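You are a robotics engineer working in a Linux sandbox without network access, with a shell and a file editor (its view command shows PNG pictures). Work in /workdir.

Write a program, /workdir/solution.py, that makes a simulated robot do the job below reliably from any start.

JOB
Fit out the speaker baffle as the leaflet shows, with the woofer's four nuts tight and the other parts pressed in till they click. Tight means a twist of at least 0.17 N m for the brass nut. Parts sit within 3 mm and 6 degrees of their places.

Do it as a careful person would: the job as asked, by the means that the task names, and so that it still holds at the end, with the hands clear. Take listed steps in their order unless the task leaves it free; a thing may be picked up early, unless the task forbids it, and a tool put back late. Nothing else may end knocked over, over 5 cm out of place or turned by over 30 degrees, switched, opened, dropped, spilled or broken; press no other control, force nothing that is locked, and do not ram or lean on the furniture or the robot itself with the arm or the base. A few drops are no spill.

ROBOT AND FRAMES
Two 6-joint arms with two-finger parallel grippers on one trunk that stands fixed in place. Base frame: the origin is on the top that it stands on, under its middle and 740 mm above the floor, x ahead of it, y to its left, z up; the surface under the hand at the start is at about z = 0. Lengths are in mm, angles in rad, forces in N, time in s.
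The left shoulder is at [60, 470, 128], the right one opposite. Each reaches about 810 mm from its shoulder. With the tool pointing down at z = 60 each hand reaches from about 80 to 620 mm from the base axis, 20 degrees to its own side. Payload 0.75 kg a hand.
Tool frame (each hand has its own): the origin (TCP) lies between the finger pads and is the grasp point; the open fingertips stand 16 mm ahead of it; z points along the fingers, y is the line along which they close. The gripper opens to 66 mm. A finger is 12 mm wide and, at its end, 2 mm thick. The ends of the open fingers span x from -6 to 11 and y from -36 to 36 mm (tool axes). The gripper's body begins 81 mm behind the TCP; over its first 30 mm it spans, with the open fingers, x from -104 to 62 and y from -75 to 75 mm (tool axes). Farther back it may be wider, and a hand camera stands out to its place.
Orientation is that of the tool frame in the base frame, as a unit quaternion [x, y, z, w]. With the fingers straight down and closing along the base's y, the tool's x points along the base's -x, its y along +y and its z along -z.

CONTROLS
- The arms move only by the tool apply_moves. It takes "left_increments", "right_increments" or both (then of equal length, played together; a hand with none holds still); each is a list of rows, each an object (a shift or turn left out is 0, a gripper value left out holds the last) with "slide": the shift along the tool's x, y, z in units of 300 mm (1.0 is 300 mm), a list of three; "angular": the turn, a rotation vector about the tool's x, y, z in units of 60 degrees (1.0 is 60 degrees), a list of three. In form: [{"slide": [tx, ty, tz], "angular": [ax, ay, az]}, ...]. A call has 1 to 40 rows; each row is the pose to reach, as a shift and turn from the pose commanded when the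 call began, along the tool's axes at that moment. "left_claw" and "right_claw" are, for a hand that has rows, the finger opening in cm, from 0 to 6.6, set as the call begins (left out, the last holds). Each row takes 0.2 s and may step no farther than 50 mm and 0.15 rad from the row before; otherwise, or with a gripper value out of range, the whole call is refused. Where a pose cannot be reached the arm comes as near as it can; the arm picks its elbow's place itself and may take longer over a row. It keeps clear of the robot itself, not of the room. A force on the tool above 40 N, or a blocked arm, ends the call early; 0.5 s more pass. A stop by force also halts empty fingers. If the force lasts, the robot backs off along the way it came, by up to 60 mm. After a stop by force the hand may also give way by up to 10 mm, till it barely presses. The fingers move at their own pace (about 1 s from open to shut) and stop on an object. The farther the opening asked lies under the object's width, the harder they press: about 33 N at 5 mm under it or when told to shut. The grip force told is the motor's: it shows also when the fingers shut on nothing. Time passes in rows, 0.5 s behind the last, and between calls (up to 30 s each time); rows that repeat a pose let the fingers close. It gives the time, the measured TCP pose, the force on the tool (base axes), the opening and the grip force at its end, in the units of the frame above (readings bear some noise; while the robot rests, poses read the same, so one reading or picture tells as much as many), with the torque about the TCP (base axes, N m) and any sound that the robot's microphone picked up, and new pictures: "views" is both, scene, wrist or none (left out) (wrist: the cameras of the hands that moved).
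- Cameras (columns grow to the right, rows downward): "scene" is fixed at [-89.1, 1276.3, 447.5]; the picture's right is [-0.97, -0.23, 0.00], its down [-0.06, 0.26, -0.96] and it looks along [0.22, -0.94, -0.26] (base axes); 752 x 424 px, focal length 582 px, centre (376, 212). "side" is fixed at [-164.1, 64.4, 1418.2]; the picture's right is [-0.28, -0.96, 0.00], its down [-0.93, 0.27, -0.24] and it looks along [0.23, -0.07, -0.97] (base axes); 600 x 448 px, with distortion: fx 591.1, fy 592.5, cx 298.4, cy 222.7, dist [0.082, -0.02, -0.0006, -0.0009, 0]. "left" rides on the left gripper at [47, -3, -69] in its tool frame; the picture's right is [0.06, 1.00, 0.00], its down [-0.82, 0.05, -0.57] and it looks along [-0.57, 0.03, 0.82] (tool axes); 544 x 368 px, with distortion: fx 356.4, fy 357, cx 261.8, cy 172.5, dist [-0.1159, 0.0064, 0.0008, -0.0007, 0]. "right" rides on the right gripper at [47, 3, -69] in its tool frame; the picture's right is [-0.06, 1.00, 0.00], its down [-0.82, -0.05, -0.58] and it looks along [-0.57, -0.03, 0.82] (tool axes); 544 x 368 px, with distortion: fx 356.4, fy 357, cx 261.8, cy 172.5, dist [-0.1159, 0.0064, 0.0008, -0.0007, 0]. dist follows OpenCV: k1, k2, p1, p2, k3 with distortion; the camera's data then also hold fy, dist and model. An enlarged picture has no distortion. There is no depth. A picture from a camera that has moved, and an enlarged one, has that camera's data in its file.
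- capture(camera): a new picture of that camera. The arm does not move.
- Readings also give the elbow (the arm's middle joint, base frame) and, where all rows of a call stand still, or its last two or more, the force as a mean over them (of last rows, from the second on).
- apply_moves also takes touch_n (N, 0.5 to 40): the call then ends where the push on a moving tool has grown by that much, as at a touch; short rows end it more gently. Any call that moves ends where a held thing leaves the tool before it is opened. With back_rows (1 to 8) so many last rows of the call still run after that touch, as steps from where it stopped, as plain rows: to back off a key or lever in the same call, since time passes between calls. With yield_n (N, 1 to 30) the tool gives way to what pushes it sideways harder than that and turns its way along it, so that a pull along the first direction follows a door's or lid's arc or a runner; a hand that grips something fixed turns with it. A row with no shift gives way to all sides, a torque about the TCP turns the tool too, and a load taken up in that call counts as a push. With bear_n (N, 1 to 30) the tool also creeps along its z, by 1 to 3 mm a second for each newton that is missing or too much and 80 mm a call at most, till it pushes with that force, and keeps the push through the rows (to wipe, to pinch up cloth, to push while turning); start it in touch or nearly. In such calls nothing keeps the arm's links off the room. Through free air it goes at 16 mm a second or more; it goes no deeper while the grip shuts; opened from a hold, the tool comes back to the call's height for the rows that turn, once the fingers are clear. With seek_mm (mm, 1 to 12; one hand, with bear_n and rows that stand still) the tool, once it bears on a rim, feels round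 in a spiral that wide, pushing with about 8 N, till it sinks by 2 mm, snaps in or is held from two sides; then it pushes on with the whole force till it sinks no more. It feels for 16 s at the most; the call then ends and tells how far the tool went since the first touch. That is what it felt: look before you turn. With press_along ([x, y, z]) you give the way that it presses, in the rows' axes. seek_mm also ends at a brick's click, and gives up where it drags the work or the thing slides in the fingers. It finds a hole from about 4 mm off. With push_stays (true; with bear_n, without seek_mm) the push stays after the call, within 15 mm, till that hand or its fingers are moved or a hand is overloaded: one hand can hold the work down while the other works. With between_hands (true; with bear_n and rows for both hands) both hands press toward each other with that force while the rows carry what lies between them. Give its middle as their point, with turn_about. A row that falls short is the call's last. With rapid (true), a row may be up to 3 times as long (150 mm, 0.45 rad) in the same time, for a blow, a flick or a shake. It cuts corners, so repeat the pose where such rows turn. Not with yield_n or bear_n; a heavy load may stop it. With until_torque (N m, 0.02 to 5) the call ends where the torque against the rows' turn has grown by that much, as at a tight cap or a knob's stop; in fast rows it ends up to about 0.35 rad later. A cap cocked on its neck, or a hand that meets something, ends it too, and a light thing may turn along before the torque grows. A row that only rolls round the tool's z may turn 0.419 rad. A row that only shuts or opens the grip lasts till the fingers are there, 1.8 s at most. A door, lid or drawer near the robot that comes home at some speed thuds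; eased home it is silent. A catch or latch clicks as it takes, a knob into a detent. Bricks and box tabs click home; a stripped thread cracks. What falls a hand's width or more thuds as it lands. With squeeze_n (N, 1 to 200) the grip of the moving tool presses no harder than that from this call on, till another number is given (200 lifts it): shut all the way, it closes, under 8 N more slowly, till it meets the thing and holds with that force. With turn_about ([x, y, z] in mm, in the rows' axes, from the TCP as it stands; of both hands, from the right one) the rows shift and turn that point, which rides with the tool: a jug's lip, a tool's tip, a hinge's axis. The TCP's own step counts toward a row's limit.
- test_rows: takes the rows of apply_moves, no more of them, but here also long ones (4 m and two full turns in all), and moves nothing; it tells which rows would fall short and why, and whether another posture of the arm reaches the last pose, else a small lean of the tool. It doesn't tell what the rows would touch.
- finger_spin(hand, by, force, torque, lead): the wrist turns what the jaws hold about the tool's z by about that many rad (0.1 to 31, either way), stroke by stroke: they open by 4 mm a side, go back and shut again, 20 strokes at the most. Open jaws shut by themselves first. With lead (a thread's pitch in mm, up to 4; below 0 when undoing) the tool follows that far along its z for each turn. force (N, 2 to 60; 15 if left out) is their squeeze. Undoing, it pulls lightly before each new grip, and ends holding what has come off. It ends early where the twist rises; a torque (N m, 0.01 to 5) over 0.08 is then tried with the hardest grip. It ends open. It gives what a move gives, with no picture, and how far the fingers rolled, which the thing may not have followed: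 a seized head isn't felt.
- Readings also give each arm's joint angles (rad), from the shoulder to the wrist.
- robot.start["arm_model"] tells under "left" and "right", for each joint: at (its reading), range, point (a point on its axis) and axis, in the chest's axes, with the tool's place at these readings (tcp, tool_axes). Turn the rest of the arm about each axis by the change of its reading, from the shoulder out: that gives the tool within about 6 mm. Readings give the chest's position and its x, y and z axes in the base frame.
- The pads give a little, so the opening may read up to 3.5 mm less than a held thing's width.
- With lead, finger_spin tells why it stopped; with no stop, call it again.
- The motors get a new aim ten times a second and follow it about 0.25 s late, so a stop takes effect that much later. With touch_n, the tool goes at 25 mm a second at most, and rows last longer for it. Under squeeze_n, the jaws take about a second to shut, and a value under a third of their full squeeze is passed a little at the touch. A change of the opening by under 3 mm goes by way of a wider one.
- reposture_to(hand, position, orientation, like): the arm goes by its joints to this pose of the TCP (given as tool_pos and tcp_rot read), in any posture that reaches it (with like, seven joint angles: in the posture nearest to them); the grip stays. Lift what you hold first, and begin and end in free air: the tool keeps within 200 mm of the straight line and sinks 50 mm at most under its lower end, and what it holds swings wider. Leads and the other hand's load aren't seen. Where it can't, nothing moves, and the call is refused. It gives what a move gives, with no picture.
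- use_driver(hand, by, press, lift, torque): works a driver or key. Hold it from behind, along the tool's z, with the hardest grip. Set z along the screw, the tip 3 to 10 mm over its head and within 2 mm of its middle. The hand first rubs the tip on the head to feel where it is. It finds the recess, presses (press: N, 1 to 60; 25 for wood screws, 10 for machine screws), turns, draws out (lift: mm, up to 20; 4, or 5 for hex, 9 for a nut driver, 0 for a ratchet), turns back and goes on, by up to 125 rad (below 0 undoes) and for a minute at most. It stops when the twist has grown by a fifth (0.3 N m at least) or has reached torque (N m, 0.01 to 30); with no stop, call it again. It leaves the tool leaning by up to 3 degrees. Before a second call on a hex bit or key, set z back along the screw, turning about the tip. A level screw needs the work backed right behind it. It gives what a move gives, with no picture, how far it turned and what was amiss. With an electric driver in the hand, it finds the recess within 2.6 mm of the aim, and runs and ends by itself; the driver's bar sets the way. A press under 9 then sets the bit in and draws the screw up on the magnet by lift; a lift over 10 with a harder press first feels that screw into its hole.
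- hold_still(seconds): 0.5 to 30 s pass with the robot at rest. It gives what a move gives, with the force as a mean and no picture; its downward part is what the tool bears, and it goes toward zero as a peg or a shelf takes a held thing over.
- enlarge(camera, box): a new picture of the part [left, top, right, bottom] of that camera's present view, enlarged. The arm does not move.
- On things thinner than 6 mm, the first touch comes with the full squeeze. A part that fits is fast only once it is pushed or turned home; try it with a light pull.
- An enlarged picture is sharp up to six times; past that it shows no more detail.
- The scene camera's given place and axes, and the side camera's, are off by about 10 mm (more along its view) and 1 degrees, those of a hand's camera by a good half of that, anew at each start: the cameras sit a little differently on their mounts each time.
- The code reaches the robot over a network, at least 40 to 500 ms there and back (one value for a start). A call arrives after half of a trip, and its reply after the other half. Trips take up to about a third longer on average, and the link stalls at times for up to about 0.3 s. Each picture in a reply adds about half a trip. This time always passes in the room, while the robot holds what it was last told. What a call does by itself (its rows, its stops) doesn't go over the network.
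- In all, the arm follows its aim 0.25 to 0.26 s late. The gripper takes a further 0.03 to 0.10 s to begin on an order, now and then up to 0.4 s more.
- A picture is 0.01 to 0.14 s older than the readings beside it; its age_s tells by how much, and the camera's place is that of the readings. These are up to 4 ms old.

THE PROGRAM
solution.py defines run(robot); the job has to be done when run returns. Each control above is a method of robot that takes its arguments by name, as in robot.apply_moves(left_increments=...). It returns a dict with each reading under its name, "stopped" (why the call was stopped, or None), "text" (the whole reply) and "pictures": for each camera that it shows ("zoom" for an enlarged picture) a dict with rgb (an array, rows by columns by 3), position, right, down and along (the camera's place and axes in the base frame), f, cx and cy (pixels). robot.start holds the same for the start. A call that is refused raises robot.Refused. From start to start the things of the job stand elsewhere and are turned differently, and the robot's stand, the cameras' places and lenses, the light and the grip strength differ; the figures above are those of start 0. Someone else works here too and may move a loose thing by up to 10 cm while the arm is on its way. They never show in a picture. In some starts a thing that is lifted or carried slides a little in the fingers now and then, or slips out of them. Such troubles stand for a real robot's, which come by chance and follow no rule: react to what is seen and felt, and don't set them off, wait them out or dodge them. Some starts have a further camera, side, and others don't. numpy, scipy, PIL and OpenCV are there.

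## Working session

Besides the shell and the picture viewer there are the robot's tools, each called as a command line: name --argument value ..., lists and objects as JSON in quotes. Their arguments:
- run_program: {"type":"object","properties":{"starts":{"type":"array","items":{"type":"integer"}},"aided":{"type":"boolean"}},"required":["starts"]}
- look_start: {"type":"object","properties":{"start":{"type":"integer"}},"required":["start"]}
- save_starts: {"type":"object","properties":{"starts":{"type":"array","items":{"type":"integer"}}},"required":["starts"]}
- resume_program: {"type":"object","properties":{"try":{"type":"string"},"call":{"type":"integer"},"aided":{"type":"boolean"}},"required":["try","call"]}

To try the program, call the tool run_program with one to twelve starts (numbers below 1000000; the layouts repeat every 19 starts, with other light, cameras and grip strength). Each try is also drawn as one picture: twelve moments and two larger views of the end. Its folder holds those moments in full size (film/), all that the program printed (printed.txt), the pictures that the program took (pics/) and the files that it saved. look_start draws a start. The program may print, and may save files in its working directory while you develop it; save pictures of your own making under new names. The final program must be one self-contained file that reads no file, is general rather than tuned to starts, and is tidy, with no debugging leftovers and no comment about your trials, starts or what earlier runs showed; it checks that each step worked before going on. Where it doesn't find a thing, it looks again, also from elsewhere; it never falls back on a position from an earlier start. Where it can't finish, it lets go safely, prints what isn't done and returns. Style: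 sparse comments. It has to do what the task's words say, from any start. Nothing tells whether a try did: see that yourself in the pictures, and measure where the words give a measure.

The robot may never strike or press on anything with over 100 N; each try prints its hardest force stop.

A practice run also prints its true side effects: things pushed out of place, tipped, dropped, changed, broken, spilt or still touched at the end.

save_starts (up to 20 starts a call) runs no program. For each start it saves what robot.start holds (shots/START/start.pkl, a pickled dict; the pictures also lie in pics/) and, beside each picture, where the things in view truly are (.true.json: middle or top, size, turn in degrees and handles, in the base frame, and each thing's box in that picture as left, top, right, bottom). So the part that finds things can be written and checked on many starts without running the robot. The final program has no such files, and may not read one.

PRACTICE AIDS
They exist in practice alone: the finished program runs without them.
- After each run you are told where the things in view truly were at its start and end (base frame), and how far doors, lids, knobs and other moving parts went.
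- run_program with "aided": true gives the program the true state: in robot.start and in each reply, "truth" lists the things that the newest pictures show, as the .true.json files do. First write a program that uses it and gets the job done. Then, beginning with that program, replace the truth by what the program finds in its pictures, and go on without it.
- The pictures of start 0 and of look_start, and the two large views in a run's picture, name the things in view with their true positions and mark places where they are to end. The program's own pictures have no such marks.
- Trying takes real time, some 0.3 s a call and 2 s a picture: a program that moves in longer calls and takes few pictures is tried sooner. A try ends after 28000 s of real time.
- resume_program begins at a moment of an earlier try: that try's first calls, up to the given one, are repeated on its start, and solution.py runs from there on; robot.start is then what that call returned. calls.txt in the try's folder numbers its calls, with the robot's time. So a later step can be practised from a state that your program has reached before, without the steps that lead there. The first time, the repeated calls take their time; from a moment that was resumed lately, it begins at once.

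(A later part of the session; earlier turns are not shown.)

```bash
cd /workdir; cat src/g_bench.py src/h_plan.py src/i_hands.py
```

```text
COMPASS = np.array([(math.cos(a), math.sin(a), 0) for a in np.arange(12) * math.pi / 6] + [(0, 0, 0)])


def attitudes(kind, fineness=5):
    """The orientations in which a part comes to rest."""
    step = min(15 * DEG, fineness / kind.size)
    for tilt in kind.rests:
        turns = [0] if tilt % 180 == 0 and not kind.period else np.arange(0, math.pi / 2 if kind is WOOFER else 2 * math.pi, step)
        yield from (spin(UP * turn) @ spin(EX * tilt * DEG) for turn in turns)


def resting(kind, R, x, y, ground):
    """The pose with that orientation whose middle lies over x, y."""
    middle = R[:, 2] * kind.height / 2
    return Pose(R, (x - middle[0], y - middle[1], ground - (kind.shape.points @ R[2]).min()))


def untwisted(kind, pose):
    """The same pose of a round part, with its y axis level."""
    if kind.period:
        return pose
    return Pose(spin(UP * math.atan2(pose.axis[1], pose.axis[0])) @ spin(EY * pose.tilt), pose.p)


class Bench:
    """What is known of the things on the bench."""

    def __init__(self, arms):
        self.parts, self.board, self.baffle, self.leaflet = [], None, None, None
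        self.fixtures, self.guards, self.tubs = Shape().rod(55, 0, 400, (-10, 0)), Shape(), Shape()
        for arm in arms:
            self.fixtures.rod(100, 0, 9, arm.linkage.shoulder[:2]).rod(65, 0, 170, arm.linkage.shoulder[:2])
            self.guards.rod(116, -50, 85, arm.linkage.shoulder[:2])
        for x in (-493, 493):
            self.tubs.block((92, 168), 0, 84, (x, 205)).block((80, 115), 84, 165, (x, 235))

    @property
    def things(self):
        return self.parts + [thing for thing in (self.baffle, self.board) if thing]

    @property
    def fitted(self):
        return [part for part in self.parts if part.seat]

    @property
    def assembly(self):
        return BAFFLE.alone + [(part.kind.shape, part.seat) for part in self.fitted if part.kind is not NUT]

    def loose(self, kind):
        return [part for part in self.parts if part.kind is kind and not part.seat]

    def carrier(self, slot):
        return next(thing for thing in self.fitted + [self.baffle] if thing.kind is slot.carrier)

    def move_baffle(self, pose):
        self.baffle.pose = pose
        for part in self.fitted:
            part.pose = pose @ part.seat

    def around(self, point, reach, skip=()):
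        return [thing for thing in self.things
                if thing not in skip and norm((thing.middle - point)[:2]) < thing.kind.radius + reach]

    def screens(self, point, skip):
        return [(thing.kind.shape, thing.pose) for thing in self.around(point, 200, [self.board, *skip])]

    def ground(self, point):
        """The height of the surface under a point."""
        plates = [(part, BOARD_TOP + PANEL) for part in self.fitted if part.kind in (WOOFER, CROSSOVER)]
        for thing, foot in plates + [(self.baffle, BOARD_TOP), (self.board, 0.0)]:
            box = thing.kind.shape.blocks[0]
            if (np.abs(thing.pose.inv() @ point)[:2] < box[3:5]).all():
                return foot + box[5]
        return 0.0

    def grounds(self, point, reach):
        return {self.ground(point + step * reach) for step in COMPASS}

    def lay_board(self, pose):
        """Until it is seen, the leaflet is taken to stand close behind the board."""
        self.board = Thing(BOARD, pose)
        self.leaflet = Thing(LEAFLET, pose @ Pose(spin(EX * -30 * DEG), (0, 150, 2)))

    def leeway(self, points):
        """Each point's gap from the walls, the tubs and the leaflet."""
        if not self.board:
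            return np.min([570 - np.abs(points[:, 1]), 430 + 0.57 * points[:, 2] - points[:, 0], points[:, 2] - 150], axis=0)
        local = self.board.pose.inv() @ points
        return np.min([750 - np.abs(local[:, 0]), self.tubs.distance(local),
                       LEAFLET.shape.distance(self.leaflet.pose.inv() @ points) - 3], axis=0)

    def room(self, points, skip=None):
        """The least gap between these points and anything else."""
        gaps = [points[:, 2].min(), self.fixtures.distance(points).min(), self.leeway(points).min()]
        for thing in self.around(points[0], 170, [skip]):
            gaps.append(thing.kind.shape.distance(thing.pose.inv() @ points).min())
        return min(gaps)

    def pinch(self, tool):
        """How far the gripper reaches into the space that the robot keeps free around its bases."""
        return -self.guards.distance(tool @ gripper_points(OPEN)).min()

    def clearance(self, arm, tool, opening=OPEN, skip=None):
        """The room that the hand has in that pose; below zero where it cannot be there."""
        if not arm.reaches(tool) or self.leeway(arm.linkage.links(arm.solve(tool))[0][None])[0] < 10:
            return -1
        return self.room(tool @ gripper_points(min(opening, OPEN)), skip)

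    def holds(self, points):
        """At which of these places a part may lie."""
        points = points * (1, 1, 0) + UP * 12
        x, y, _ = (self.board.pose.inv() @ points).T
        return (np.abs(x) < 600) & (y < 290) & (points[:, 0] > -40) & (self.leeway(points) > 4) & (self.fixtures.distance(points) > 8)

    def area(self, cell):
        grid = self.board.pose @ np.array(list(itertools.product(np.arange(-560, 561, cell), np.arange(-360, 241, cell), [12.0])))
        return grid[self.holds(grid)]

    def spots(self, thing):
        """Free, flat places where a part can be set down."""
        size = thing.kind.size
        for x, y, _ in self.area(20 if size < 40 else 12):
            grounds = self.grounds(vec(x, y, 0), min(size + 12, 38))
            if grounds in ({0.0}, {BOARD_TOP}) and x > 90:
                spot = vec(x, y, min(grounds))
                if self.room(spot + COMPASS * min(size + 25, 60) + UP * 12, thing) > 2:
                    yield spot

    def takes(self, thing, pose):
        """Whether a part set down in that pose has room all round."""
        low, high = Thing(thing.kind, pose).bounds(0)[[0, -1]]
        xs, ys = (np.linspace(a, b, math.ceil((b - a) / 20) + 1) for a, b in zip(low[:2], high[:2]))
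        return self.room(np.array(list(itertools.product(xs, ys, [low[2] + 12]))), thing) > 8


Pick = namedtuple('Pick', 'cost arm grasp width lean')
Plan = namedtuple('Plan', 'cost arm grasp width goal final')


def cheapest(plans):
    return min((plan for plan in plans if plan.cost < math.inf), key=lambda plan: plan.cost, default=None)


class Planner:
    """Chooses the arm and grasp for a part, and whether it goes straight to its slot or is first set down."""

    LEANS = (0, -12, 12, -24, 24, -40, 40, -50, 50, -65, 65, -90, 90, -128, 128, -140, 140, 180)

    def __init__(self, bench, arms):
        self.bench, self.arms, self.failed = bench, arms, []

    def effort(self, arm, tool, opening, skip):
        """How awkward that pose of the tool is."""
        if tool.axis[2] > -0.45 or (room := self.bench.clearance(arm, tool, opening, skip)) < 0.5:
            return math.inf
        pinch, overload = self.bench.pinch(tool), arm.overload(tool, skip)
        if pinch > 12 or overload > 0 or self.bench.clearance(arm, tool.shifted(UP * 15 - tool.axis * 35), opening, skip) < 0.5:
            return math.inf
        q, leeway = arm.solve(tool), self.bench.leeway(tool @ gripper_points(min(opening, OPEN))).min()
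        repeats = sum(norm(tool.minus(other) * (1, 1, 1, 60, 60, 60)) < 25 for other in self.failed)
        return (3 / min(room, 8) + max(pinch + 7, 0) / 2.5 + max(overload + 45, 0) / 20 + max(20 - leeway, 0) / 15 + 1.5 * repeats
                + 0.2 * abs(q[5]) + 0.3 * abs(q[3]) + 0.45 / (q[2] - arm.linkage.crank) ** 2)

    def lifted(self, part, grasp, width):
        """The grasp, raised till the open fingertips clear what the part lies on."""
        lowest = min((part.pose @ grasp @ finger_points(width + 14, side, [0]))[:, 2].min() for side in (-1, 1))
        return grasp.shifted(part.pose.R[2] * max(0, part.bounds(0)[:, 2].min() + 2 - lowest))

    def grasp(self, part, turn, width, lean):
        """The tool's pose in the part's frame."""
        kind, R = part.kind, aim(turn * DEG, lean * DEG)
        if abs(lean) <= 24:
            bite = min(kind.height - kind.tips - abs(lean) * 0.1, 24) / 2
            return Pose(R, UP * (kind.tips + abs(lean) * 0.1 + bite) - R @ vec(2, 0, TIP - bite))
        middle = UP * (kind.height * 1.2 + kind.tips) / 2.2
        return self.lifted(part, Pose(R, middle - R @ vec(3, 0, TIP - min(kind.height * 0.35, 9))), width)

    def grasps(self, part):
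        """Grasps across the part's axis and, if it lies on its side, by its ends; each with the jaws' width and its lean."""
        kind, axis = part.kind, part.pose.axis
        for (turn, width), lean in itertools.product(kind.grips, self.LEANS):
            slope = abs(part.pose.R[2] @ aim(turn * DEG)[:, 1])
            if slope < (0.55 if abs(lean) <= 24 else 0.3) and (width != 12 or abs(lean) <= 12):
                yield self.grasp(part, turn, width, lean), width, lean
        if abs(axis[2]) < 0.3 and kind.height < 45:
            for side, lean in itertools.product((-1, 1), (0, -20, 20)):
                R = aim(math.atan2(axis[1], axis[0]) + side * math.pi / 2, lean * DEG)
                grasp = part.pose.inv() @ Pose(R, part.middle - R @ vec(3, 0, TIP - 4))
                yield self.lifted(part, grasp, kind.height), kind.height, 90

    def picks(self, part):
        """The best pick of each family that leads to the same choice of placings."""
        best = {}
        for (grasp, width, lean), arm in itertools.product(self.grasps(part), self.arms):
            tool = part.pose @ grasp
            cost = (self.effort(arm, tool, width + 14, part) + min(abs(lean), 36) / 15 + (width == 40)
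                    + abs(tool.R[2, 1]) * (1 if abs(lean) <= 24 else 4))
            turn = math.atan2(grasp.R[1, 1], grasp.R[0, 1]) + 0.01
            family = arm, lean, width, round(turn % part.kind.period / DEG) if part.kind.period else 0
            if cost < best.get(family, (math.inf,))[0]:
                best[family] = Pick(cost, arm, grasp, width, lean)
        return sorted(best.values(), key=lambda pick: pick.cost)

    def placing(self, pick, part, goals, frame=None):
        """The best of these goals for a part held so; they are final if they are given in a carrier's frame."""
        efforts = [self.effort(pick.arm, (frame or Pose()) @ goal @ pick.grasp, pick.width + 10, part) for goal in goals]
        return Plan(pick.cost + min(efforts), pick.arm, pick.grasp, pick.width, goals[np.argmin(efforts)], frame is not None)

    def fitting(self, pick, part, slot):
        turns = np.arange(0, 2 * math.pi - 0.01, part.kind.period or 15 * DEG)
        return self.placing(pick, part, [slot.place @ flat(0, 0, 0, turn) for turn in turns], self.bench.carrier(slot).pose)

    def direct(self, part, slot, picks):
        plans = [self.fitting(pick, part, slot) for pick in picks if abs(pick.lean) <= (12 if part.kind is NUT else 24)]
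        return cheapest(plans)

    def plan(self, part, slot):
        picks = self.picks(part)
        direct = self.direct(part, slot, picks)
        if direct and direct.cost < 4.5:
            return direct
        ease = {arm: min(self.fitting(Pick(abs(lean) / 15, arm, self.grasp(part, turn, width, lean), width, lean), part, slot).cost
                         for turn, width in part.kind.grips[:2] for lean in ((0,) if part.kind is NUT else (0, -12, 12)))
                for arm in self.arms}
        finisher = min(ease, key=ease.get)
        relay = self.relay(part, picks, finisher, self.bench.carrier(slot).pose @ slot.place.p)
        if direct and (not relay or direct.cost < relay.cost + ease[finisher]):
            return direct
        if not relay:
            raise Setback('there is no way to grasp the %s' % part.kind.name)
        return relay

    def relay(self, part, picks, finisher, target):
        """Stands the part up, or else lays it down, within reach of the arm that is to fit it."""
        kind = part.kind

        def span(arm, spot):
            return norm((spot - arm.linkage.shoulder)[:2])

        spots = [spot for spot in self.bench.spots(part) if 220 < span(finisher, spot) < 575]
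        spots.sort(key=lambda spot: norm(spot - part.middle) + 0.7 * norm(spot - target) + 2 * max(0, spot[0] - target[0] + 60)
                   + 3 * max(0, span(finisher, spot) - 480))
        plans = []
        for standing in (True, False):
            if any(plan.cost < 7 for plan in plans):
                break
            for pick in [pick for pick in picks if (abs(pick.lean) <= 50) == standing][:4]:
                closing = pick.grasp.R[:, 1]
                tipped = np.eye(3) if standing else part.pose.R if abs(closing[2]) > 0.9 else spin(closing * -np.sign(pick.lean) * math.pi / 2)
                near = [spot for spot in spots if 200 < span(pick.arm, spot) < 560][:120]
                for rank, spot in enumerate(near[::len(near) // 15 + 1]):
                    goals = [resting(kind, spin(UP * yaw) @ tipped, *spot) for yaw in np.arange(12) * 30 * DEG]
                    goals = [goal for goal in goals if self.bench.takes(part, goal) and (standing or self.raisable(pick.arm, part, goal))]
                    if goals:
                        plan = self.placing(pick, part, goals)
                        plans.append(plan._replace(cost=plan.cost + 0.1 * rank + 2.5 * (not standing)))
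                        if plan.cost < pick.cost + 1.4:
                            break
        return cheapest(plans)

    def raisable(self, arm, part, pose):
        """Whether a part laid down like this can be stood up from there."""
        laid = Thing(part.kind, untwisted(part.kind, pose))
        tools = [(laid.pose @ self.grasp(laid, turn, width, -50), width) for turn, width in part.kind.grips]
        return any(abs(tool.R[2, 1]) < 0.12 and self.effort(arm, tool, width + 14, part) < 3.5 for tool, width in tools)

    def touch(self, part, point, opening):
        """The arm and the upright pose that best bring the fingertips to a point of a fitted part."""
        turns = [turn * DEG for turn, width in part.kind.grips if width == part.kind.grips[0][1]]
        tools = [part.pose @ Pose(aim(turn), point - aim(turn) @ vec(4, 0, TIP)) for turn in turns]
        choices = [(self.effort(arm, tool, opening, part), arm, tool) for arm in self.arms for tool in tools]
        cost, arm, tool = min(choices, key=lambda choice: choice[0])
        if cost == math.inf:
            raise Setback('the %s is out of reach' % part.kind.name)
        return arm, tool


Shot = namedtuple('Shot', 'arm q picture')


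class Hands:
    """Brings one hand at a time over the bench, to work or to look."""

    def __init__(self, arms, bench):
        self.arms, self.bench, self.out = arms, bench, list(arms)

    def travel(self, arm, goal, **args):
        """Goes there by the straightest and lowest way that has room."""
        step = goal.minus(arm.tool)
        if norm(step[:2]) < 25 and norm(step[3:]) < 0.2:
            return arm.line(goal, rest=2, **args)
        best, path = -math.inf, None
        for bow, level in itertools.product((0, 70, -70, 140), range(85 if self.bench.parts else 165, 246, 40)):
            with contextlib.suppress(Setback):
                up, across, down = arm.crossing(goal, level, bow)
                room = min(min(self.bench.room(tool @ arm.bulk(), arm.load), 20 - arm.overload(tool, arm.load))
                           for tool in map(arm.tool_at, across))
                if room > best + 2:
                    best, path = room, up + across + down
            if best > 14:
                break
        if best < 0:
            raise Setback('the %s hand has no way there' % arm.side)
        arm.follow(path, rest=2, **args)

    def park(self, arm):
        self.travel(arm, Pose(aim(0, 20 * DEG), arm.linkage.shoulder * (1, 0.93, 0) + (210, 0, 250)), claw=OPEN)
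        self.out.remove(arm)

    def go(self, arm, goal, **args):
        for other in [other for other in self.out if other is not arm]:
            self.park(other)
        self.out = [arm]
        self.travel(arm, goal, **args)

    def shoot(self, arm, tools):
        """Takes a picture from each pose, the nearest first."""
        tools, shots = list(tools), []
        while tools:
            tool = min(tools, key=lambda tool: np.abs((arm.solve(tool) - arm.q) * (1.5, 1, 1, 1, 1, 1)).max())
            tools.remove(tool)
            with contextlib.suppress(Setback):
                self.go(arm, tool, claw=OPEN)
                shots.append(Shot(arm, arm.q, arm.picture()))
        return shots

    def stations(self, arm, heights):
        """Poses from which the hand's camera looks down on the bench."""
        for heading, radius, roll, lean, z in itertools.product(
                np.arange(-135, 136, 15) * DEG, range(140, 541, 80), (0, 90, -90, 150, -150), (10, 28), heights):
            R = aim(heading + roll * DEG, lean * DEG)
            eye = arm.linkage.shoulder * (1, 1, 0) + (radius * math.cos(heading), radius * math.sin(heading), z)
            tool = Pose(R, eye - R @ arm.eye.p)
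            if eye[0] > 60 and self.bench.clearance(arm, tool) > 25:
                yield tool

    def coverage(self, points, times, heights):
        """For each arm, poses that together show each point so many times."""
        choices, seen, ease = [], [], []
        for arm in self.arms:
            view = arm.view(arm.lens, opening=OPEN)
            view.blind = cv2.dilate(view.blind, np.ones((41, 41)))
            for tool in self.stations(arm, heights):
                view.pose = tool @ arm.eye
                rays = view.pose.p - points
                choices.append((arm, tool))
                seen.append(view.sees(view.pixels(points), 22) & (np.hypot(*rays[:, :2].T) < 0.8 * rays[:, 2]))
                ease.append(1 / (1 + 0.25 * abs(arm.solve(tool)[5])))
        seen, ease, need = np.array(seen, np.float32), np.array(ease), np.full(len(points), float(times))
        chosen = {arm: [] for arm in self.arms}
        while (gain := seen @ need ** 2 * ease).max() > 0.012 * len(points):
            arm, tool = choices[gain.argmax()]
            chosen[arm].append(tool)
            need = np.maximum(need - seen[gain.argmax()], 0)
            ease *= [other is not arm or norm(pose.minus(tool) * (1, 1, 1, 60, 60, 60)) > 70 for other, pose in choices]
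        return chosen

    def circle(self, arm, point):
        """Four poses that show the point from postures as unlike as can be."""
        tools = [arm.viewpoint(point, aim(yaw * DEG, lean * DEG), distance)
                 for yaw, lean, distance in itertools.product(range(0, 360, 30), (-25, -5, 15, 35), (240, 320, 400))]
        postures = [(tool, arm.solve(tool)) for tool in tools if arm.lowest(tool) > 125 and self.bench.clearance(arm, tool) > 30]
        postures = sorted([p for p in postures if abs(p[1][5]) < 2.2], key=lambda p: norm(p[0].p - point))[:60]
        chosen = sorted(postures, key=lambda p: norm(p[1] - arm.q))[:1]
        for _ in range(3 if chosen else 0):
            chosen.append(max(postures, key=lambda p: min(norm((p[1] - q) * (2, 2, 2, 1, 1, 0.5)) for _, q in chosen)))
        return [tool for tool, _ in chosen]

    def outlook(self, arm, thing, like=None, slant=20 * DEG):
        """The best pose for a close look at a part; like is the orientation to keep near."""
        distance = 125 + 1.5 * thing.kind.size
        choices = [aim(yaw * DEG, lean * DEG) for yaw, lean in itertools.product(range(-180, 180, 20), range(-36, 37, 12))]
        found = []
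        for R, far in itertools.product(choices + ([] if like is None else [like]), (0, 70)):
            tool = arm.viewpoint(thing.middle, R, distance + far, 12 * DEG)
            steep = angle_between(tool @ arm.eye.p - thing.middle, UP)
            if steep < 50 * DEG and arm.reaches(tool):
                turn = abs(arm.solve(tool)[5]) * 0.2 if like is None else norm(rotvec_of(R @ like.T)) * 0.5
                found.append((abs(steep - slant) + turn + far / 100, tool))
        tools = (tool for _, tool in sorted(found, key=lambda f: f[0]))
        return next((tool for tool in tools if self.bench.clearance(arm, tool) > 12 and self.bench.pinch(tool) < -8), None)
```

```bash
cd /workdir; cat src/j_scout.py
```

```text
def distinct(poses, count, angle=0.3):
    """The first few poses that are turned unlike each other."""
    chosen = []
    for pose in poses:
        if len(chosen) < count and all(norm(pose.minus(other)[3:]) > angle for other in chosen):
            chosen.append(pose)
    return chosen


class Mosaic:
    """Views of the bench laid over each other, without the things that are known."""

    CELL, HALF = 3, 210

    def __init__(self, views, bench):
        self.views, self.centre = views, bench.board.pose.p + UP * 22
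        steps = np.arange(-self.HALF, self.HALF + 1) * self.CELL
        self.grid = self.centre + np.stack(np.broadcast_arrays(steps, steps[:, None], 0), -1)
        self.allowed = bench.holds(self.grid.reshape(-1, 3)).reshape(self.grid.shape[:2])
        self.layers, self.masks = [], []
        for view in views:
            colours, seen = view.plan(np.log(view.rgb.astype(np.float32) + 12), self.centre, self.HALF, self.CELL)
            slant = np.linalg.norm((self.grid - view.pose.p)[..., :2], axis=2) / (view.pose.p[2] - 22)
            seen = cv2.erode(np.float32(seen & (slant < 1.2) & self.allowed), np.ones((3, 3)))
            free = np.dstack([seen] * 3)
            usual = cv2.blur(colours * free, (45, 45)) / (cv2.blur(free, (45, 45)) + 1e-4)
            gx, gy = cv2.Sobel(colours, -1, 1, 0) / 8, cv2.Sobel(colours, -1, 0, 1) / 8
            scale = (gx * gx + gy * gy).sum(2) + 0.015
            layer = np.dstack([colours - usual, (gy * gy - gx * gx).sum(2) / scale, -2 * (gx * gy).sum(2) / scale, seen])
            self.layers.append((seen > 0, (layer * np.exp(-2 * slant ** 2)[..., None])[seen > 0].astype(np.float16)))
            self.masks.append(np.uint8(seen))
        for x, y, r, z0, z1 in bench.fixtures.rods:
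            self.hide(np.vstack([vec(x, y, z) + COMPASS * (r + 5) for z in (z0, min(z1, 170))]))
        for box in bench.tubs.blocks:
            self.hide(bench.board.pose @ np.array(list(itertools.product(*zip(box[:3], box[3:])))))
        self.hide(bench.leaflet.pose @ np.array([(x, -4, z) for x in (-214, 214) for z in (0, 200)]))

    def hide(self, points):
        for view, mask in zip(self.views, self.masks):
            hull = cv2.convexHull((cast(points, view.pose.p, self.centre) / self.CELL + self.HALF).round().astype(np.int32))
            cv2.fillConvexPoly(mask, hull, 0)
            cv2.polylines(mask, [hull], True, 0, 3)

    def leads(self, kind):
        """Places that have that kind's colour and outline; the likeliest first."""
        total = np.zeros((*self.allowed.shape, 6), np.float32)
        for (seen, layer), mask in zip(self.layers, self.masks):
            total[seen] += layer * mask[seen][:, None]
        mean = total[..., :5] / (total[..., 5:] + 0.1)
        size, ridges, score = kind.size / self.CELL, cv2.GaussianBlur(mean[..., 3:], (0, 0), 0.6), 0
        for R in attitudes(kind):
            stencil = stencil_of(kind.rough, resting(kind, R, 0, 0, 0), vec(1, 2, 3000), UP * 22, round(size * 1.3) + 2, self.CELL)
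            score = np.maximum(score, sum(cv2.filter2D(ridges[..., i], -1, stencil[..., i]) for i in (0, 1)) / -stencil[..., 2].sum())
        score *= np.clip(cv2.GaussianBlur(mean[..., :3] @ np.float32(kind.tint), (0, 0), size * 0.3) + 0.4, 0, 1) * self.allowed
        peaks = np.argwhere((score == cv2.dilate(score, np.ones((round(size + 5) | 1,) * 2))) & (score > 0.02))
        return sorted(((self.grid[y, x], score[y, x] * 0.15) for y, x in peaks), key=lambda lead: -lead[1])


class Scout:
    """Finds the things on the bench with the hands' cameras."""

    FACE = np.array([(x, y, PANEL) for x in range(-150, 151, 20) for y in range(-85, 86, 17) if math.hypot(x + 82, y) > 56])
    PLAINEST_FIRST = (WOOFER, CROSSOVER, LARGE_COIL, SMALL_COIL, TWEETER, NUT, LARGE_CAPACITOR, RESISTOR, SMALL_CAPACITOR, PORT)

    def __init__(self, hands):
        self.hands, self.arms, self.bench = hands, hands.arms, hands.bench
        self.false_leads, self.dropped = [], False

    def spot_baffle(self, view, near=None):
        """The baffle's pose as this view shows it, or None."""
        centre = (near @ (UP * PANEL)) if near else view.ground(view.centre - (0, 50), BOARD_TOP + PANEL)[0]
        yaws = near.yaw + np.arange(-9, 10, 3) * DEG if near else np.arange(0, 360, 4) * DEG
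        poses = slide([view], BAFFLE, [flat(*centre[:2], BOARD_TOP, yaw) for yaw in yaws], centre, 120 if near else 260, 4)
        fits = [view.fit(self.bench.assembly, pose, (16, 10, 6, 4, 3), trust_of(25, 4)) for pose in poses[:4]]
        fit = max(fits, key=merit)
        red, green, blue = view.colours(fit.pose @ self.FACE).T
        tan = (red - blue > 0.4) & (red > green) & (red - green < 0.55)
        return fit if fit.share > 0.55 and fit.count > 160 and tan.sum() > max(15, len(tan) / 4) else None

    def find_baffle(self):
        shots = [Shot(arm, arm.q, arm.picture()) for arm in self.arms]
        strip = np.array(list(itertools.product(range(160, 441, 20), range(-400, 401, 20), [BOARD_TOP + PANEL])))
        for heights in ((380, 330), (300,), ()):
            fits = [fit for arm, q, picture in shots if (fit := self.spot_baffle(arm.view(picture, q)))]
            if fits:
                pose = max(fits, key=merit).pose
                self.bench.baffle = Thing(BAFFLE, flat(*pose.p[:2], BOARD_TOP, pose.yaw))
                self.bench.lay_board(flat(*pose.p[:2], 0, -math.pi / 2))
                return
            if heights:
                shots = [shot for arm, tools in self.hands.coverage(strip, 1, heights).items() for shot in self.hands.shoot(arm, tools)]
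        raise Setback('the baffle was not found')

    def find_baffle_again(self):
        baffle = self.bench.baffle
        for arm in sorted(self.arms, key=lambda arm: arm not in self.hands.out):
            for tool in self.hands.circle(arm, baffle.pose @ (UP * PANEL)):
                for _, q, picture in self.hands.shoot(arm, [tool]):
                    view = arm.view(picture, q)
                    if fit := self.spot_baffle(view, baffle.pose) or self.spot_baffle(view):
                        x, y, _ = view.ground(view.pixels(fit.pose.p), BOARD_TOP)[0]
                        log(' baffle again', vec(x, y, BOARD_TOP) - baffle.pose.p, fit.share, fit.count, truth(baffle))
                        return self.bench.move_baffle(flat(x, y, BOARD_TOP, fit.pose.yaw))

    def place_of(self, thing, views, reach):
        """The pose of the board or the leaflet, from a guess."""
        poses = [thing.pose.nudged(vec(0, 0, 0, 0, 0, turn * DEG)) for turn in np.arange(-12, 12.1, 1.5)]
        pose = slide(views, thing.kind, poses, thing.pose.p + UP * 6, reach, 4)[0]
        others = [(BAFFLE.shape, self.bench.baffle.pose)]
        for spans in ((10, 6), (5, 4)):
            fits = [view.fit(thing.kind.alone, pose, spans, trust_of((4, 4, 1), (0.1, 0.1, 0.5)), others) for view in views]
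            pose = consensus(pose, fits, trust_of((5, 5, 0.001), (0.001, 0.001, 1)))
        log(thing.kind.name, pose.p, pose.yaw / DEG, sum(fit.share * fit.count for fit in fits) / sum(fit.count for fit in fits))
        return pose if sum((fit.share - 0.45) * fit.count for fit in fits) > 0 else thing.pose

    def match(self, views, kind, point):
        """The part of that kind that best explains the views near a point, and how well."""
        cage = point + COMPASS * (kind.size * 0.7 + 8)
        views = sorted(views, key=lambda view: norm((view.pose.p - point) * (1.6, 1.6, 1)) / (view.sees(view.pixels(cage)).mean() + 0.01) ** 2)
        views = [view for view in views[:3] if view.sees(view.pixels(cage)).mean() > 0.6]
        if not views:
            return None, 0
        poses = [resting(kind, R, *point[:2], self.bench.ground(point)) for R in attitudes(kind) if R[2, 2] > -0.5]
        poses = slide(views, kind, poses, poses[0] @ (UP * kind.height / 2), 14 + kind.size / 2, 1.5 if kind.size < 40 else 2.5)
        best, others = (None, 0, -math.inf), self.bench.screens(point, [])
        for pose in distinct(poses, 7):
            fits = [view.fit([(kind.rough, Pose())], pose, (6, 4, 3), trust_of(4, 4), others) for view in views]
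            share = sum(fit.share * fit.count for fit in fits) / max(sum(fit.count for fit in fits), 1)
            if (total := sum(merit(fit) for fit in fits)) > best[2]:
                best = Thing(kind, consensus(pose, fits, trust_of((9, 9, 0.5), (0.3, 0.3, 5)))), share, total
        return best[:2]

    def recognise(self, view, part, reach):
        """The fit of a part near where it is thought to be, whichever way it lies."""
        kind, middle = part.kind, part.middle
        heights = np.array([self.bench.ground(middle + step * (kind.size + 6)) for step in COMPASS])
        turns = list(attitudes(kind, 2.5)) if kind.size < 40 else [spin(UP * (part.pose.yaw + turn * DEG)) for turn in range(-6, 7, 3)]
        families = [([resting(kind, R, *middle[:2], ground) for R in turns], 0.4, 1.0) for ground in set(heights)]
        if np.ptp(heights) and kind.size < 40:
            ledge = unit(np.cross(heights @ COMPASS, UP))
            families.append(([resting(kind, spin(ledge * lean * DEG) @ R, *middle[:2], heights.min())
                              for R in turns if R[2, 2] > 0.9 for lean in range(12, 37, 6)], 3, 0.9))
        others, rated = self.bench.screens(middle, [part]), []
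        for poses, play, odds in families:
            for pose in distinct(slide([view], kind, poses, middle, reach, max(0.8, kind.size / 40)), 10, 0.3 if odds == 1 else 0.08):
                fit = view.fit(kind.alone, pose, (12, 8, 5, 4), trust_of((6, 6, 0.7), (play, play, 8)), others)
                sunk = -BOARD.shape.distance(self.bench.board.pose.inv() @ fit.pose @ kind.shape.points).min()
                rated.append((merit(fit) * odds * (1 if pose.tilt < 1 else 0.85) * (1 if sunk < 3 else 0.5), fit))
        fit = max(rated, key=lambda r: r[0])[1]
        log(' recognise', kind.name, 'moved', Thing(kind, fit.pose).middle - middle, 'foot', fit.pose.p, 'tilt', fit.pose.tilt / DEG, fit.share, fit.count)
        draw(view, [(kind.alone, fit.pose, others)], 'see' + kind.name)
        return fit

    def missing(self):
        wanted = [slot.kind for slot in STEPS]
        for part in self.bench.parts:
            wanted.remove(part.kind)
        return wanted

    def identify(self, views, kinds, doubt=0.0):
        """Adds the parts of these kinds that the views show."""
        bench, mosaic = self.bench, Mosaic(views, self.bench)
        for thing in bench.parts + ([] if self.dropped else [bench.baffle]):
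            mosaic.hide(thing.pose @ thing.kind.shape.points)
        for kind in [kind for kind in self.PLAINEST_FIRST if kind in kinds]:
            found = []
            for point, score in mosaic.leads(kind)[:kinds.count(kind) + (2 if kind.size > 40 else 6 if kind is PORT else 4)]:
                part, share = self.match(views, kind, point)
                if part and share > 0.38:
                    x, y, _ = bench.board.pose.inv() @ part.middle
                    on_label = x < -290 and abs(y + 113) < 9
                    misled = sum(other is kind and norm(place - part.middle) < 20 for other, place in self.false_leads)
                    found.append((share + 1.5 * score - 0.2 * (on_label and kind is RESISTOR) - 0.25 * misled, part))
            log(' candidates', kind.name, [(round(m, 2), p.middle.round().tolist(), round(p.pose.tilt / DEG)) for m, p in sorted(found, key=lambda f: -f[0])][:kinds.count(kind) + 2])
            for rating, part in sorted(found, key=lambda f: -f[0]):
                apart = all(other.kind.shape.distance(other.pose.inv() @ part.middle[None])[0] > 3 for other in bench.things)
                if rating > 0.6 + doubt and apart and kind in self.missing():
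                    bench.parts.append(part)
                    mosaic.hide(part.pose @ kind.shape.points)

    def sweep(self, points, heights):
        poses = self.hands.coverage(points, 2, heights)
        arms = sorted(self.arms, key=lambda arm: arm not in self.hands.out)
        return [arm.view(picture, q) for arm in arms for _, q, picture in self.hands.shoot(arm, poses[arm])]

    def find_again(self, part):
        """Forgets a part that is not where it should be, and looks around that place."""
        self.bench.parts.remove(part)
        self.false_leads.append((part.kind, part.middle))
        area = self.bench.area(14)
        near = area[np.linalg.norm((area - part.middle)[:, :2], axis=1) < 125]
        if len(near) and (views := self.sweep(near, (300, 340))):
            self.identify(views, [part.kind], 0.1)

    def find_rest(self, heights):
        """Looks over the whole bench anew."""
        views = self.sweep(self.bench.area(20), heights)
        self.bench.parts = self.bench.fitted
        self.identify(views, self.missing())

    def survey(self):
        """Calibrates the arms on the baffle and finds the things."""
        self.find_baffle()
        baffle, shots, sights = self.bench.baffle, [], []
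        for arm, tools in self.hands.coverage(self.bench.area(20), 2, (380, 320)).items():
            own = self.hands.shoot(arm, tools + self.hands.circle(arm, baffle.pose @ vec(-10, 0, PANEL)))
            arm.find_fingers([shot.picture for shot in own] + [arm.lens])
            for _, q, picture in own:
                view = arm.view(picture, q)
                if view.sees(view.pixels(baffle.pose @ self.FACE)).mean() > 0.35 and (fit := self.spot_baffle(view, baffle.pose)):
                    sights.append(sight_of(arm, q, view, fit))
            shots += own
        log('sights', [s.arm.side[0] for s in sights], 'shots', [s.arm.side[0] for s in shots])
        if any(sum(sight.arm is arm for sight in sights) < 2 for arm in self.arms):
            raise Setback('the baffle was seen too seldom')
        baffle.pose = calibrate(self.arms, sights, baffle.pose)
        views = [arm.view(picture, q) for arm, q, picture in shots]
        self.bench.lay_board(self.place_of(self.bench.board, views, 140))
        self.bench.leaflet.pose = self.place_of(self.bench.leaflet, views, 80)
        self.identify(views, self.missing())
```

```bash
cd /workdir; cat src/k_fit.py src/l_job.py; cat dev.sh build.sh
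```

```text
class Porter:
    """Picks parts up and sets them down."""

    def __init__(self, scout, planner):
        self.scout, self.planner, self.hands, self.bench = scout, planner, scout.hands, scout.bench
        self.way_back = None

    def inspect(self, part, arm, like):
        """Finds the part's exact pose from close by, and tells how clearly it shows."""
        for arm in [arm] + [other for other in self.hands.arms if other is not arm]:
            if tool := self.hands.outlook(arm, part, like):
                self.hands.go(arm, tool, claw=OPEN)
                fit = self.scout.recognise(arm.look(part.bounds(20)), part, 20)
                log('  truth', truth(part), now())
                if fit.share > {PORT: 0.42, RESISTOR: 0.55}.get(part.kind, 0.5) and fit.count > 80:
                    part.pose = untwisted(part.kind, fit.pose)
                    return fit.share
                break
        self.scout.find_again(part)
        raise Setback('the %s is not where it was' % part.kind.name)

    def prepare(self, part, slot):
        """A plan for the part, made after a look with the arm that is to take it."""
        picks = self.planner.picks(part)
        plan, seen_by = self.planner.direct(part, slot, picks) or next(iter(picks), None), None
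        for _ in range(2):
            arm = plan.arm if plan else min(self.hands.arms, key=lambda arm: norm(arm.linkage.shoulder - part.middle))
            if arm is not seen_by:
                share = self.inspect(part, arm, (part.pose @ plan.grasp).R if plan else None)
                plan, seen_by = self.planner.plan(part, slot), arm
        log(part.kind.name, plan.arm.side, 'final' if plan.final else 'relay', plan.cost, 'lean', 180 - plan.grasp.tilt / DEG, 'to', plan.goal.p, 'tilt', plan.goal.tilt / DEG, 't', now())
        return plan, share

    def pick(self, part, plan, share):
        arm, kind, tool = plan.arm, part.kind, part.pose @ plan.grasp
        back = -tool.axis * (((tool.p - part.pose @ kind.shape.points) @ tool.axis).max() + TIP + 10)
        self.planner.failed.append(tool)
        self.hands.go(arm, tool.shifted(back), claw=plan.width + 14)
        view = arm.look()
        poses = [part.pose] + slide([view], kind, [part.pose], part.middle, 7, max(0.6, kind.size / 40))
        others = self.bench.screens(part.middle, [part])
        fit = max((view.fit(kind.alone, pose, (10, 7, 5), trust_of((2, 2, 1), (0.3, 0.3, 1.5)), others) for pose in poses), key=merit)
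        log(' before grasp', fit.pose.minus(part.pose) * (1, 1, 1, 57, 57, 57), fit.share, fit.count, truth(part))
        draw(view, [(kind.alone, fit.pose, others)], 'pre' + kind.name)
        if fit.count > 20 and fit.share < max(0.3, 0.55 * share):
            raise Setback('the %s has moved' % kind.name)
        part.pose, tool = fit.pose, fit.pose @ plan.grasp
        arm.settle(tool.shifted(back), 2.5)
        arm.line(tool, 7)
        if arm.settle(tool, 1.5) > 4:
            raise Setback('the hand does not get down to the %s' % kind.name)
        arm.grip(0)
        log(' gripped', arm.opening, 'of', plan.width, tool.minus(arm.tool)[:3], felt(arm))
        if abs(arm.opening - plan.width + 1) > 4:
            arm.grip(plan.width + 4)
            raise Setback('the fingers missed the %s' % kind.name)
        self.planner.failed.pop()
        held = arm.tool.inv() @ part.pose
        R = swing(held.R @ plan.grasp.R[:, 1], EY) @ held.R
        arm.load, arm.held = part, Pose(R, held @ (UP * kind.height / 2) * (1, 0, 1) - R[:, 2] * kind.height / 2)
        self.way_back = plan._replace(goal=part.pose)
        arm.line(arm.tool.shifted(UP * 18), 8, rest=0)

    def check_load(self, arm, view):
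        """Sees how the part sits in the fingers."""
        kind, tool = arm.load.kind, arm.tool
        trust, pose = trust_of((2, 0.7, 2), (1, 3, 1), tool.R), tool @ arm.held
        fit = view.fit(kind.alone, pose, (14, 8, 5, 4), trust)
        if fit.share < 0.55:
            for x, z, turn in itertools.product((-5, 0, 5), (-4, 0, 4, 8), (-12, 0, 12)):
                slid = tool @ Pose(spin(EY * turn * DEG), (x, 0, z)) @ arm.held
                fit = max(fit, view.fit(kind.alone, slid, (14, 8, 5, 4), trust), key=lambda fit: fit.share * min(fit.count, 40))
        log(' in hand', (tool.inv() @ fit.pose).minus(arm.held) * (1, 1, 1, 57, 57, 57), (tool.inv() @ fit.pose).p, fit.share, fit.count, arm.opening)
        if fit.share > 0.35:
            arm.held = tool.inv() @ fit.pose
        arm.load.pose = tool @ arm.held

    def release(self, arm, opening):
        arm.relax(claw=opening)
        arm.load = None
        arm.line(arm.tool.shifted(UP * 15 - arm.tool.axis * 35), 12)

    def set_down(self, plan):
        arm, part = plan.arm, plan.arm.load
        points = part.kind.shape.points

        def tool():
            righted = plan.goal @ arm.held.inv()
            return righted if self.bench.clearance(arm, righted, plan.width + 10, part) > 0 else plan.goal @ plan.grasp

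        self.hands.go(arm, tool().shifted(UP * 22))
        self.check_load(arm, arm.look())
        lower = (tool() @ arm.held @ points)[:, 2].min() - (plan.goal @ points)[:, 2].min() + 1.5
        arm.line(tool().shifted(-UP * lower), 5, bear=0)
        part.pose = untwisted(part.kind, arm.tool @ arm.held)
        log(' set down', part.pose.p - plan.goal.p, felt(arm))
        self.release(arm, plan.width + 10)

    def recover(self):
        """Leaves the hands empty and raised."""
        for arm in list(self.hands.out):
            for _ in range(3):
                with contextlib.suppress(Setback):
                    self.put_back(arm)
            arm.load = None
            with contextlib.suppress(Setback):
                arm.relax(claw=arm.opening + 8)
                arm.line(arm.raised(arm.tool, 100), 12)

    def put_back(self, arm):
        if part := arm.load:
            arm.grip(0)
            if arm.opening > 5:
                return self.set_down(self.way_back)
            x, y, _ = below = arm.tool @ arm.held @ (UP * part.kind.height / 2)
            part.pose = resting(part.kind, self.way_back.goal.R, x, y, self.bench.ground(below))
            arm.load, self.scout.dropped = None, True
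            log(' DROPPED', part.kind.name, below)


class Fitter:
    """Puts parts into their slots and makes them fast."""

    # The fingers' opening and the point for pressing a part in with the fingertips, where that is not its top with shut fingers.
    BUTTONS = {PORT: (29.5, (0, 0, 66)), CROSSOVER: (41, (0, -3, PLATE)), LARGE_COIL: (16, (0, 0, 22)), SMALL_COIL: (12, (0, 0, 18))}

    def __init__(self, porter):
        self.porter, self.planner, self.hands, self.bench = porter, porter.planner, porter.hands, porter.bench
        self.least_share = 0.38

    @property
    def clicks(self):
        return sum(arm.snaps - arm.pops for arm in self.hands.arms)

    def sight(self, view, slot):
        """Updates the baffle's pose so that it is exact at the slot."""
        bench, carrier = self.bench, self.bench.carrier(slot)
        on_baffle = carrier.seat or Pose()
        point = carrier.pose @ slot.place.p
        others = bench.screens(point, [bench.baffle] + [part for part in bench.fitted if part.kind is not NUT])
        spans, play = ((7, 5, 3), 0.4) if any(arm.load and arm.load.kind in BULKY for arm in self.hands.arms) else ((14, 8, 5, 4), 1)
        rough = view.fit(bench.assembly, bench.baffle.pose, spans, trust_of(vec(2.5, 2.5, 1) * play, vec(0.3, 0.3, 0.7) * play), others)
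        if rough.count > 50 and rough.share < self.least_share:
            self.least_share *= 0.9
            log(' CARRIER LOST', rough.share, rough.count)
            draw(view, [(bench.assembly, rough.pose, others)], 'lost' + slot.kind.name)
            raise Astray('the baffle is not where it was')
        bench.move_baffle(rough.pose)
        others = bench.screens(point, [carrier])
        fit = view.fit(carrier.kind.alone, carrier.pose, (4, 3), trust_of((0.7, 0.7, 0.3), (0.1, 0.1, 0.3)), others)
        exact, level = fit.pose @ slot.place.p, flat(0, 0, 0, (fit.pose @ on_baffle.inv()).yaw)
        bench.move_baffle(level.shifted(exact - level @ on_baffle @ slot.place.p))
        log(' carrier', exact - point, 'yaw', level.yaw / DEG, 'z', bench.baffle.pose.p[2], rough.share, rough.count, fit.share, fit.count)
        draw(view, [(carrier.kind.alone, fit.pose, others)] + [(a.load.kind.alone, a.load.pose, ()) for a in self.hands.arms if a.load], 'hover' + slot.kind.name)

    def preview(self, slot, plan):
        """Sights the slot with the empty hand, from where a bulky part will hide it."""
        tool = self.bench.carrier(slot).pose @ plan.goal @ plan.grasp
        self.hands.go(plan.arm, plan.arm.raised(tool.shifted(UP * (slot.travel + 30)), 85), claw=OPEN)
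        self.sight(plan.arm.look(), slot)

    def insert(self, slot, plan):
        """Puts the held part into its slot and lets go of it."""
        arm, part, carrier = plan.arm, plan.arm.load, self.bench.carrier(slot)
        planned = (carrier.pose @ plan.goal @ plan.grasp).R

        def goal(height):
            place = carrier.pose @ plan.goal @ flat(0, 0, height, twist / part.kind.radius)
            if part.kind.period:
                return place @ arm.held.inv()
            R = swing(planned @ arm.held.axis, UP) @ planned
            return Pose(R, place.p - R @ arm.held.p)

        for twist, height in ((0, 30), (1.2, 15), (-1.2, 15)):
            self.hands.go(arm, goal(slot.travel + height))
            for close in (False, True):
                if close:
                    arm.line(goal(slot.travel + 13), 8)
                view = arm.look()
                self.porter.check_load(arm, view)
                if close or part.kind not in BULKY:
                    self.sight(view, slot)
                if self.bench.clearance(arm, goal(0), plan.width + 4, part) < -0.5:
                    raise Setback('the %s sits askew in the fingers' % part.kind.name)
            log(' hover', arm.tool.p - goal(0).p, goal(0).minus(arm.tool)[3:] * 57, felt(arm))
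            if self.sink(arm, slot, goal(0)):
                part.seat = (carrier.seat or Pose()) @ plan.goal
                self.bench.move_baffle(self.bench.baffle.pose)
                with contextlib.suppress(Setback):
                    self.porter.release(arm, plan.width + 10)
                arm.load = None
                return
            arm.relax()
            arm.line(arm.tool.shifted(UP * (goal(slot.travel + 6).p - arm.tool.p)), 4)
        self.planner.failed.append(goal(0))
        raise Setback('the %s does not go in' % part.kind.name)

    def sink(self, arm, slot, goal):
        """Lowers the part till it rests or clicks, feeling for the hole if it stands on the rim; tells whether it is in.
        Coils are let go on their posts, since a hand that holds a seated coil pries the crossover board off."""
        end = slot.travel - 6 if slot.kind in COILS else -3
        rim = max(slot.travel - 4.5, 2) + 3 * (slot.kind in CAPACITORS)
        most, snaps, sought = 4 if slot.kind in UNCLIPPED + COILS else 24, arm.snaps, False
        for force in arm.descend(goal, slot.travel):
            height = arm.tool.p[2] - goal.p[2]
            if arm.opening < 5:
                raise Setback('the %s has slipped out' % slot.kind.name)
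            if height < end or height < rim and force > most or height < 1.5 and arm.snaps > snaps:
                return True
            if height > rim and force > 11:
                if sought:
                    return False
                arm.relax()
                arm.feel_in()
                sought = True
                log('  sought', arm.tool.p - goal.p, felt(arm))
        return height < rim

    def review(self, arm, slot, part):
        """Looks at a fitted part; tells how clearly it shows in its place, and how far over that it stands."""
        view = arm.look()
        self.sight(view, slot)
        fit = view.fit(part.kind.alone, part.pose, (10, 7, 4), trust_of((0.5, 0.5, 3), 0.5), self.bench.screens(part.middle, [part]))
        log(' review', part.pose.inv() @ fit.pose.p, fit.share, fit.count, truth(part), truth(self.bench.baffle))
        draw(view, [(part.kind.alone, fit.pose, ())], 'review' + part.kind.name)
        return fit.share, fit.pose.p[2] - part.pose.p[2]

    def press(self, slot, part):
        """Presses on a fitted part with the fingertips till it clicks."""
        opening, point = self.BUTTONS.get(part.kind, (0, UP * part.kind.height))
        arm, tool = self.planner.touch(part, point, opening)
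        on_part, snaps = part.pose.inv() @ tool, arm.snaps
        self.hands.go(arm, tool.shifted(UP * 30), claw=max(opening, 30))
        height = max(self.review(arm, slot, part)[1], 0)
        tool = part.pose @ on_part
        arm.line(tool.shifted(UP * (height + 13)), 8, claw=opening, rest=3)
        for force in arm.descend(tool, height + 2):
            if force > 26 or arm.tool.p[2] < tool.p[2] + (2.5 if arm.snaps > snaps else -6):
                break
        arm.relax()
        arm.line(arm.tool.shifted(UP * 35), 8)

    def screw(self, slot, nut):
        """Runs a nut down its stud by strokes of the wrist, then tightens it."""
        play = 29
        arm, tool = self.planner.touch(nut, UP * 3.5, play)

        def grasp(off_axis=0.0):
            R = swing(arm.tool.axis, -UP) @ arm.tool.R
            return Pose(R, nut.pose @ (UP * 3.5) - R @ vec(off_axis, 0, TIP))

        rolls = [(self.bench.clearance(arm, tool @ flat(0, 0, 0, roll - arm.solve(tool)[5]), play + 6, nut) > 0, roll)
                 for roll in np.linspace(-2.8, 2.8, 29)]
        free = max(([roll for _, roll in run] for clear, run in itertools.groupby(rolls, lambda r: r[0]) if clear), key=len, default=[0])
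        first, last = free[0], free[-1]
        if last - first < 1.5:
            self.planner.failed.append(tool)
            raise Setback('there is no room to turn the nut')
        self.hands.go(arm, tool.shifted(UP * 30), claw=play)
        self.review(arm, slot, nut)
        arm.line(grasp(), 7)
        log(' screw', arm.side, first, last, now())
        snug, stops, slips = False, 0, 0
        for stroke in range(round(110 / (last - first)) + 12):
            arm.roll(max(first, min(arm.q[5], last - 1.2) - 0.2) if snug else first, 0.41, 2, claw=play)
            if snug:
                height = self.review(arm, slot, nut)[1]
            arm.settle(grasp(2.5 * snug), 1.2 if snug else 1.6, 1)
            start = arm.q[5]
            log('  stroke from', arm.tool.p - grasp().p, 'q5', start, felt(arm))
            if snug:
                stopped = arm.roll(start + 1.1, 0.05, 5, claw=0, until_torque=max(0.2, 0.28 - 0.02 * slips))
            else:
                if stroke % 9 == 0:
                    arm.grip(0)
                    arm.push(5)
                stopped = arm.roll(last, 0.41 if nut.turned < 30 else 0.2, 4, claw=0, until_torque=0.12)
            nut.turned += arm.q[5] - start
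            log('  tighten' if snug else '  turn', nut.turned, arm.tool.p - grasp().p, 'q5', arm.q[5], felt(arm))
            if stroke % 9 == 0:
                arm.relax()
            if arm.opening < 8:
                raise Setback('the nut is not between the fingers')
            stops = stops + 1 if 'torque' in stopped else 0
            slips += snug and not stops and nut.turned > 36
            snug = stops > 0
            if stops == 3:
                if nut.turned > 30 or height < -2.5:
                    return self.porter.release(arm, play)
                arm.roll(first, 0.2, 0)
                nut.turned, snug, stops = 0.0, False, 0
        raise Setback('the nut does not come tight')


class Job:
    """Works through the leaflet's steps."""

    def __init__(self, robot):
        arms = [Arm(robot, side) for side in ('left', 'right')]
        self.bench = Bench(arms)
        self.hands = Hands(arms, self.bench)
        self.scout = Scout(self.hands)
        self.porter = Porter(self.scout, Planner(self.bench, arms))
        self.fitter = Fitter(self.porter)
        self.placed, self.done, self.silent = [], 0, []
        self.heights = itertools.cycle([(300, 260), (400, 350), (340,)])

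    def persist(self, tries, step, *args):
        for tries_left in range(tries - 1, -1, -1):
            try:
                return step(*args)
            except Setback as setback:
                log('SETBACK', setback, now(), last_text())
                self.porter.recover()
                if not tries_left:
                    raise
                if isinstance(setback, Astray):
                    self.scout.find_baffle_again()

    def place(self, slot):
        """Takes a part to its slot, by way of other places if need be."""
        if not self.bench.loose(slot.kind):
            self.scout.find_rest(next(self.heights))
        target = self.bench.carrier(slot).pose @ slot.place.p
        part = min(self.bench.loose(slot.kind), key=lambda part: norm(part.middle - target), default=None)
        if not part:
            raise Setback('the %s was not found' % slot.kind.name)
        for _ in range(4):
            plan, share = self.porter.prepare(part, slot)
            if plan.final and part.kind in BULKY:
                self.fitter.preview(slot, plan)
            self.porter.pick(part, plan, share)
            if plan.final:
                return self.fit(slot, part, plan)
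            self.porter.set_down(plan)
        raise Setback('the %s cannot be brought to its place' % slot.kind.name)

    def fit(self, slot, part, plan):
        clicks, share, height = self.fitter.clicks, 1, 0
        self.fitter.insert(slot, plan)
        with contextlib.suppress(Astray):
            share, height = self.fitter.review(plan.arm, slot, part)
        if self.fitter.clicks <= clicks and (share < 0.35 or height > 5):
            part.seat = None
            raise Setback('the %s is not in its place' % slot.kind.name)
        return part

    def secure(self):
        """Presses parts again while a click is missing or undone: first the latest and what carries it, then the others."""
        clipped = [(slot, part) for slot, part in self.placed[::-1] if slot.kind not in UNCLIPPED]
        carrier = [(slot, part) for slot, part in clipped[1:] if slot.kind is CROSSOVER]
        for slot, part in (clipped[:1] + carrier) * 2 + clipped[1:]:
            if self.fitter.clicks + len(self.silent) < len(clipped):
                with contextlib.suppress(Setback):
                    self.persist(2, self.fitter.press, slot, part)
        if self.fitter.clicks + len(self.silent) < len(clipped):
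            self.silent.append(clipped[0][1].kind.name)

    def work(self):
        self.persist(3, self.scout.survey)
        if self.scout.missing():
            self.scout.find_rest(next(self.heights))
        log('surveyed', now(), 'missing', [kind.name for kind in self.scout.missing()], survey_report(self))
        for slot in STEPS:
            part = self.persist(10, self.place, slot)
            self.placed.append((slot, part))
            if slot.kind is NUT:
                self.persist(4, self.fitter.screw, slot, part)
            self.secure()
            self.done += 1
            log('DONE', slot.kind.name, 'clicks', self.fitter.clicks, now())

    def stand_clear(self):
        for arm in list(self.hands.out):
            with contextlib.suppress(Setback):
                self.persist(2, self.hands.park, arm)


def run(robot):
    job = Job(robot)
    try:
        job.work()
    except Setback as setback:
        print('Stopped, because %s. Not done: %s.' % (setback, ', '.join(slot.kind.name for slot in STEPS[job.done:])))
    job.stand_clear()
    if job.silent:
        print('No click was heard from: %s.' % ', '.join(job.silent))
    elif job.done == len(STEPS):
        print('The baffle is fitted out.')
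#!/bin/bash
cd /workdir && ./build.sh exp/dev_tail.py exp/truth.py exp/dev_run.py "$@"
#!/bin/bash
# build.sh [extra files]: solution.py = src/*.py + extras
cat src/*.py "$@" > solution.py && python3 -m py_compile solution.py && wc -l solution.py
```

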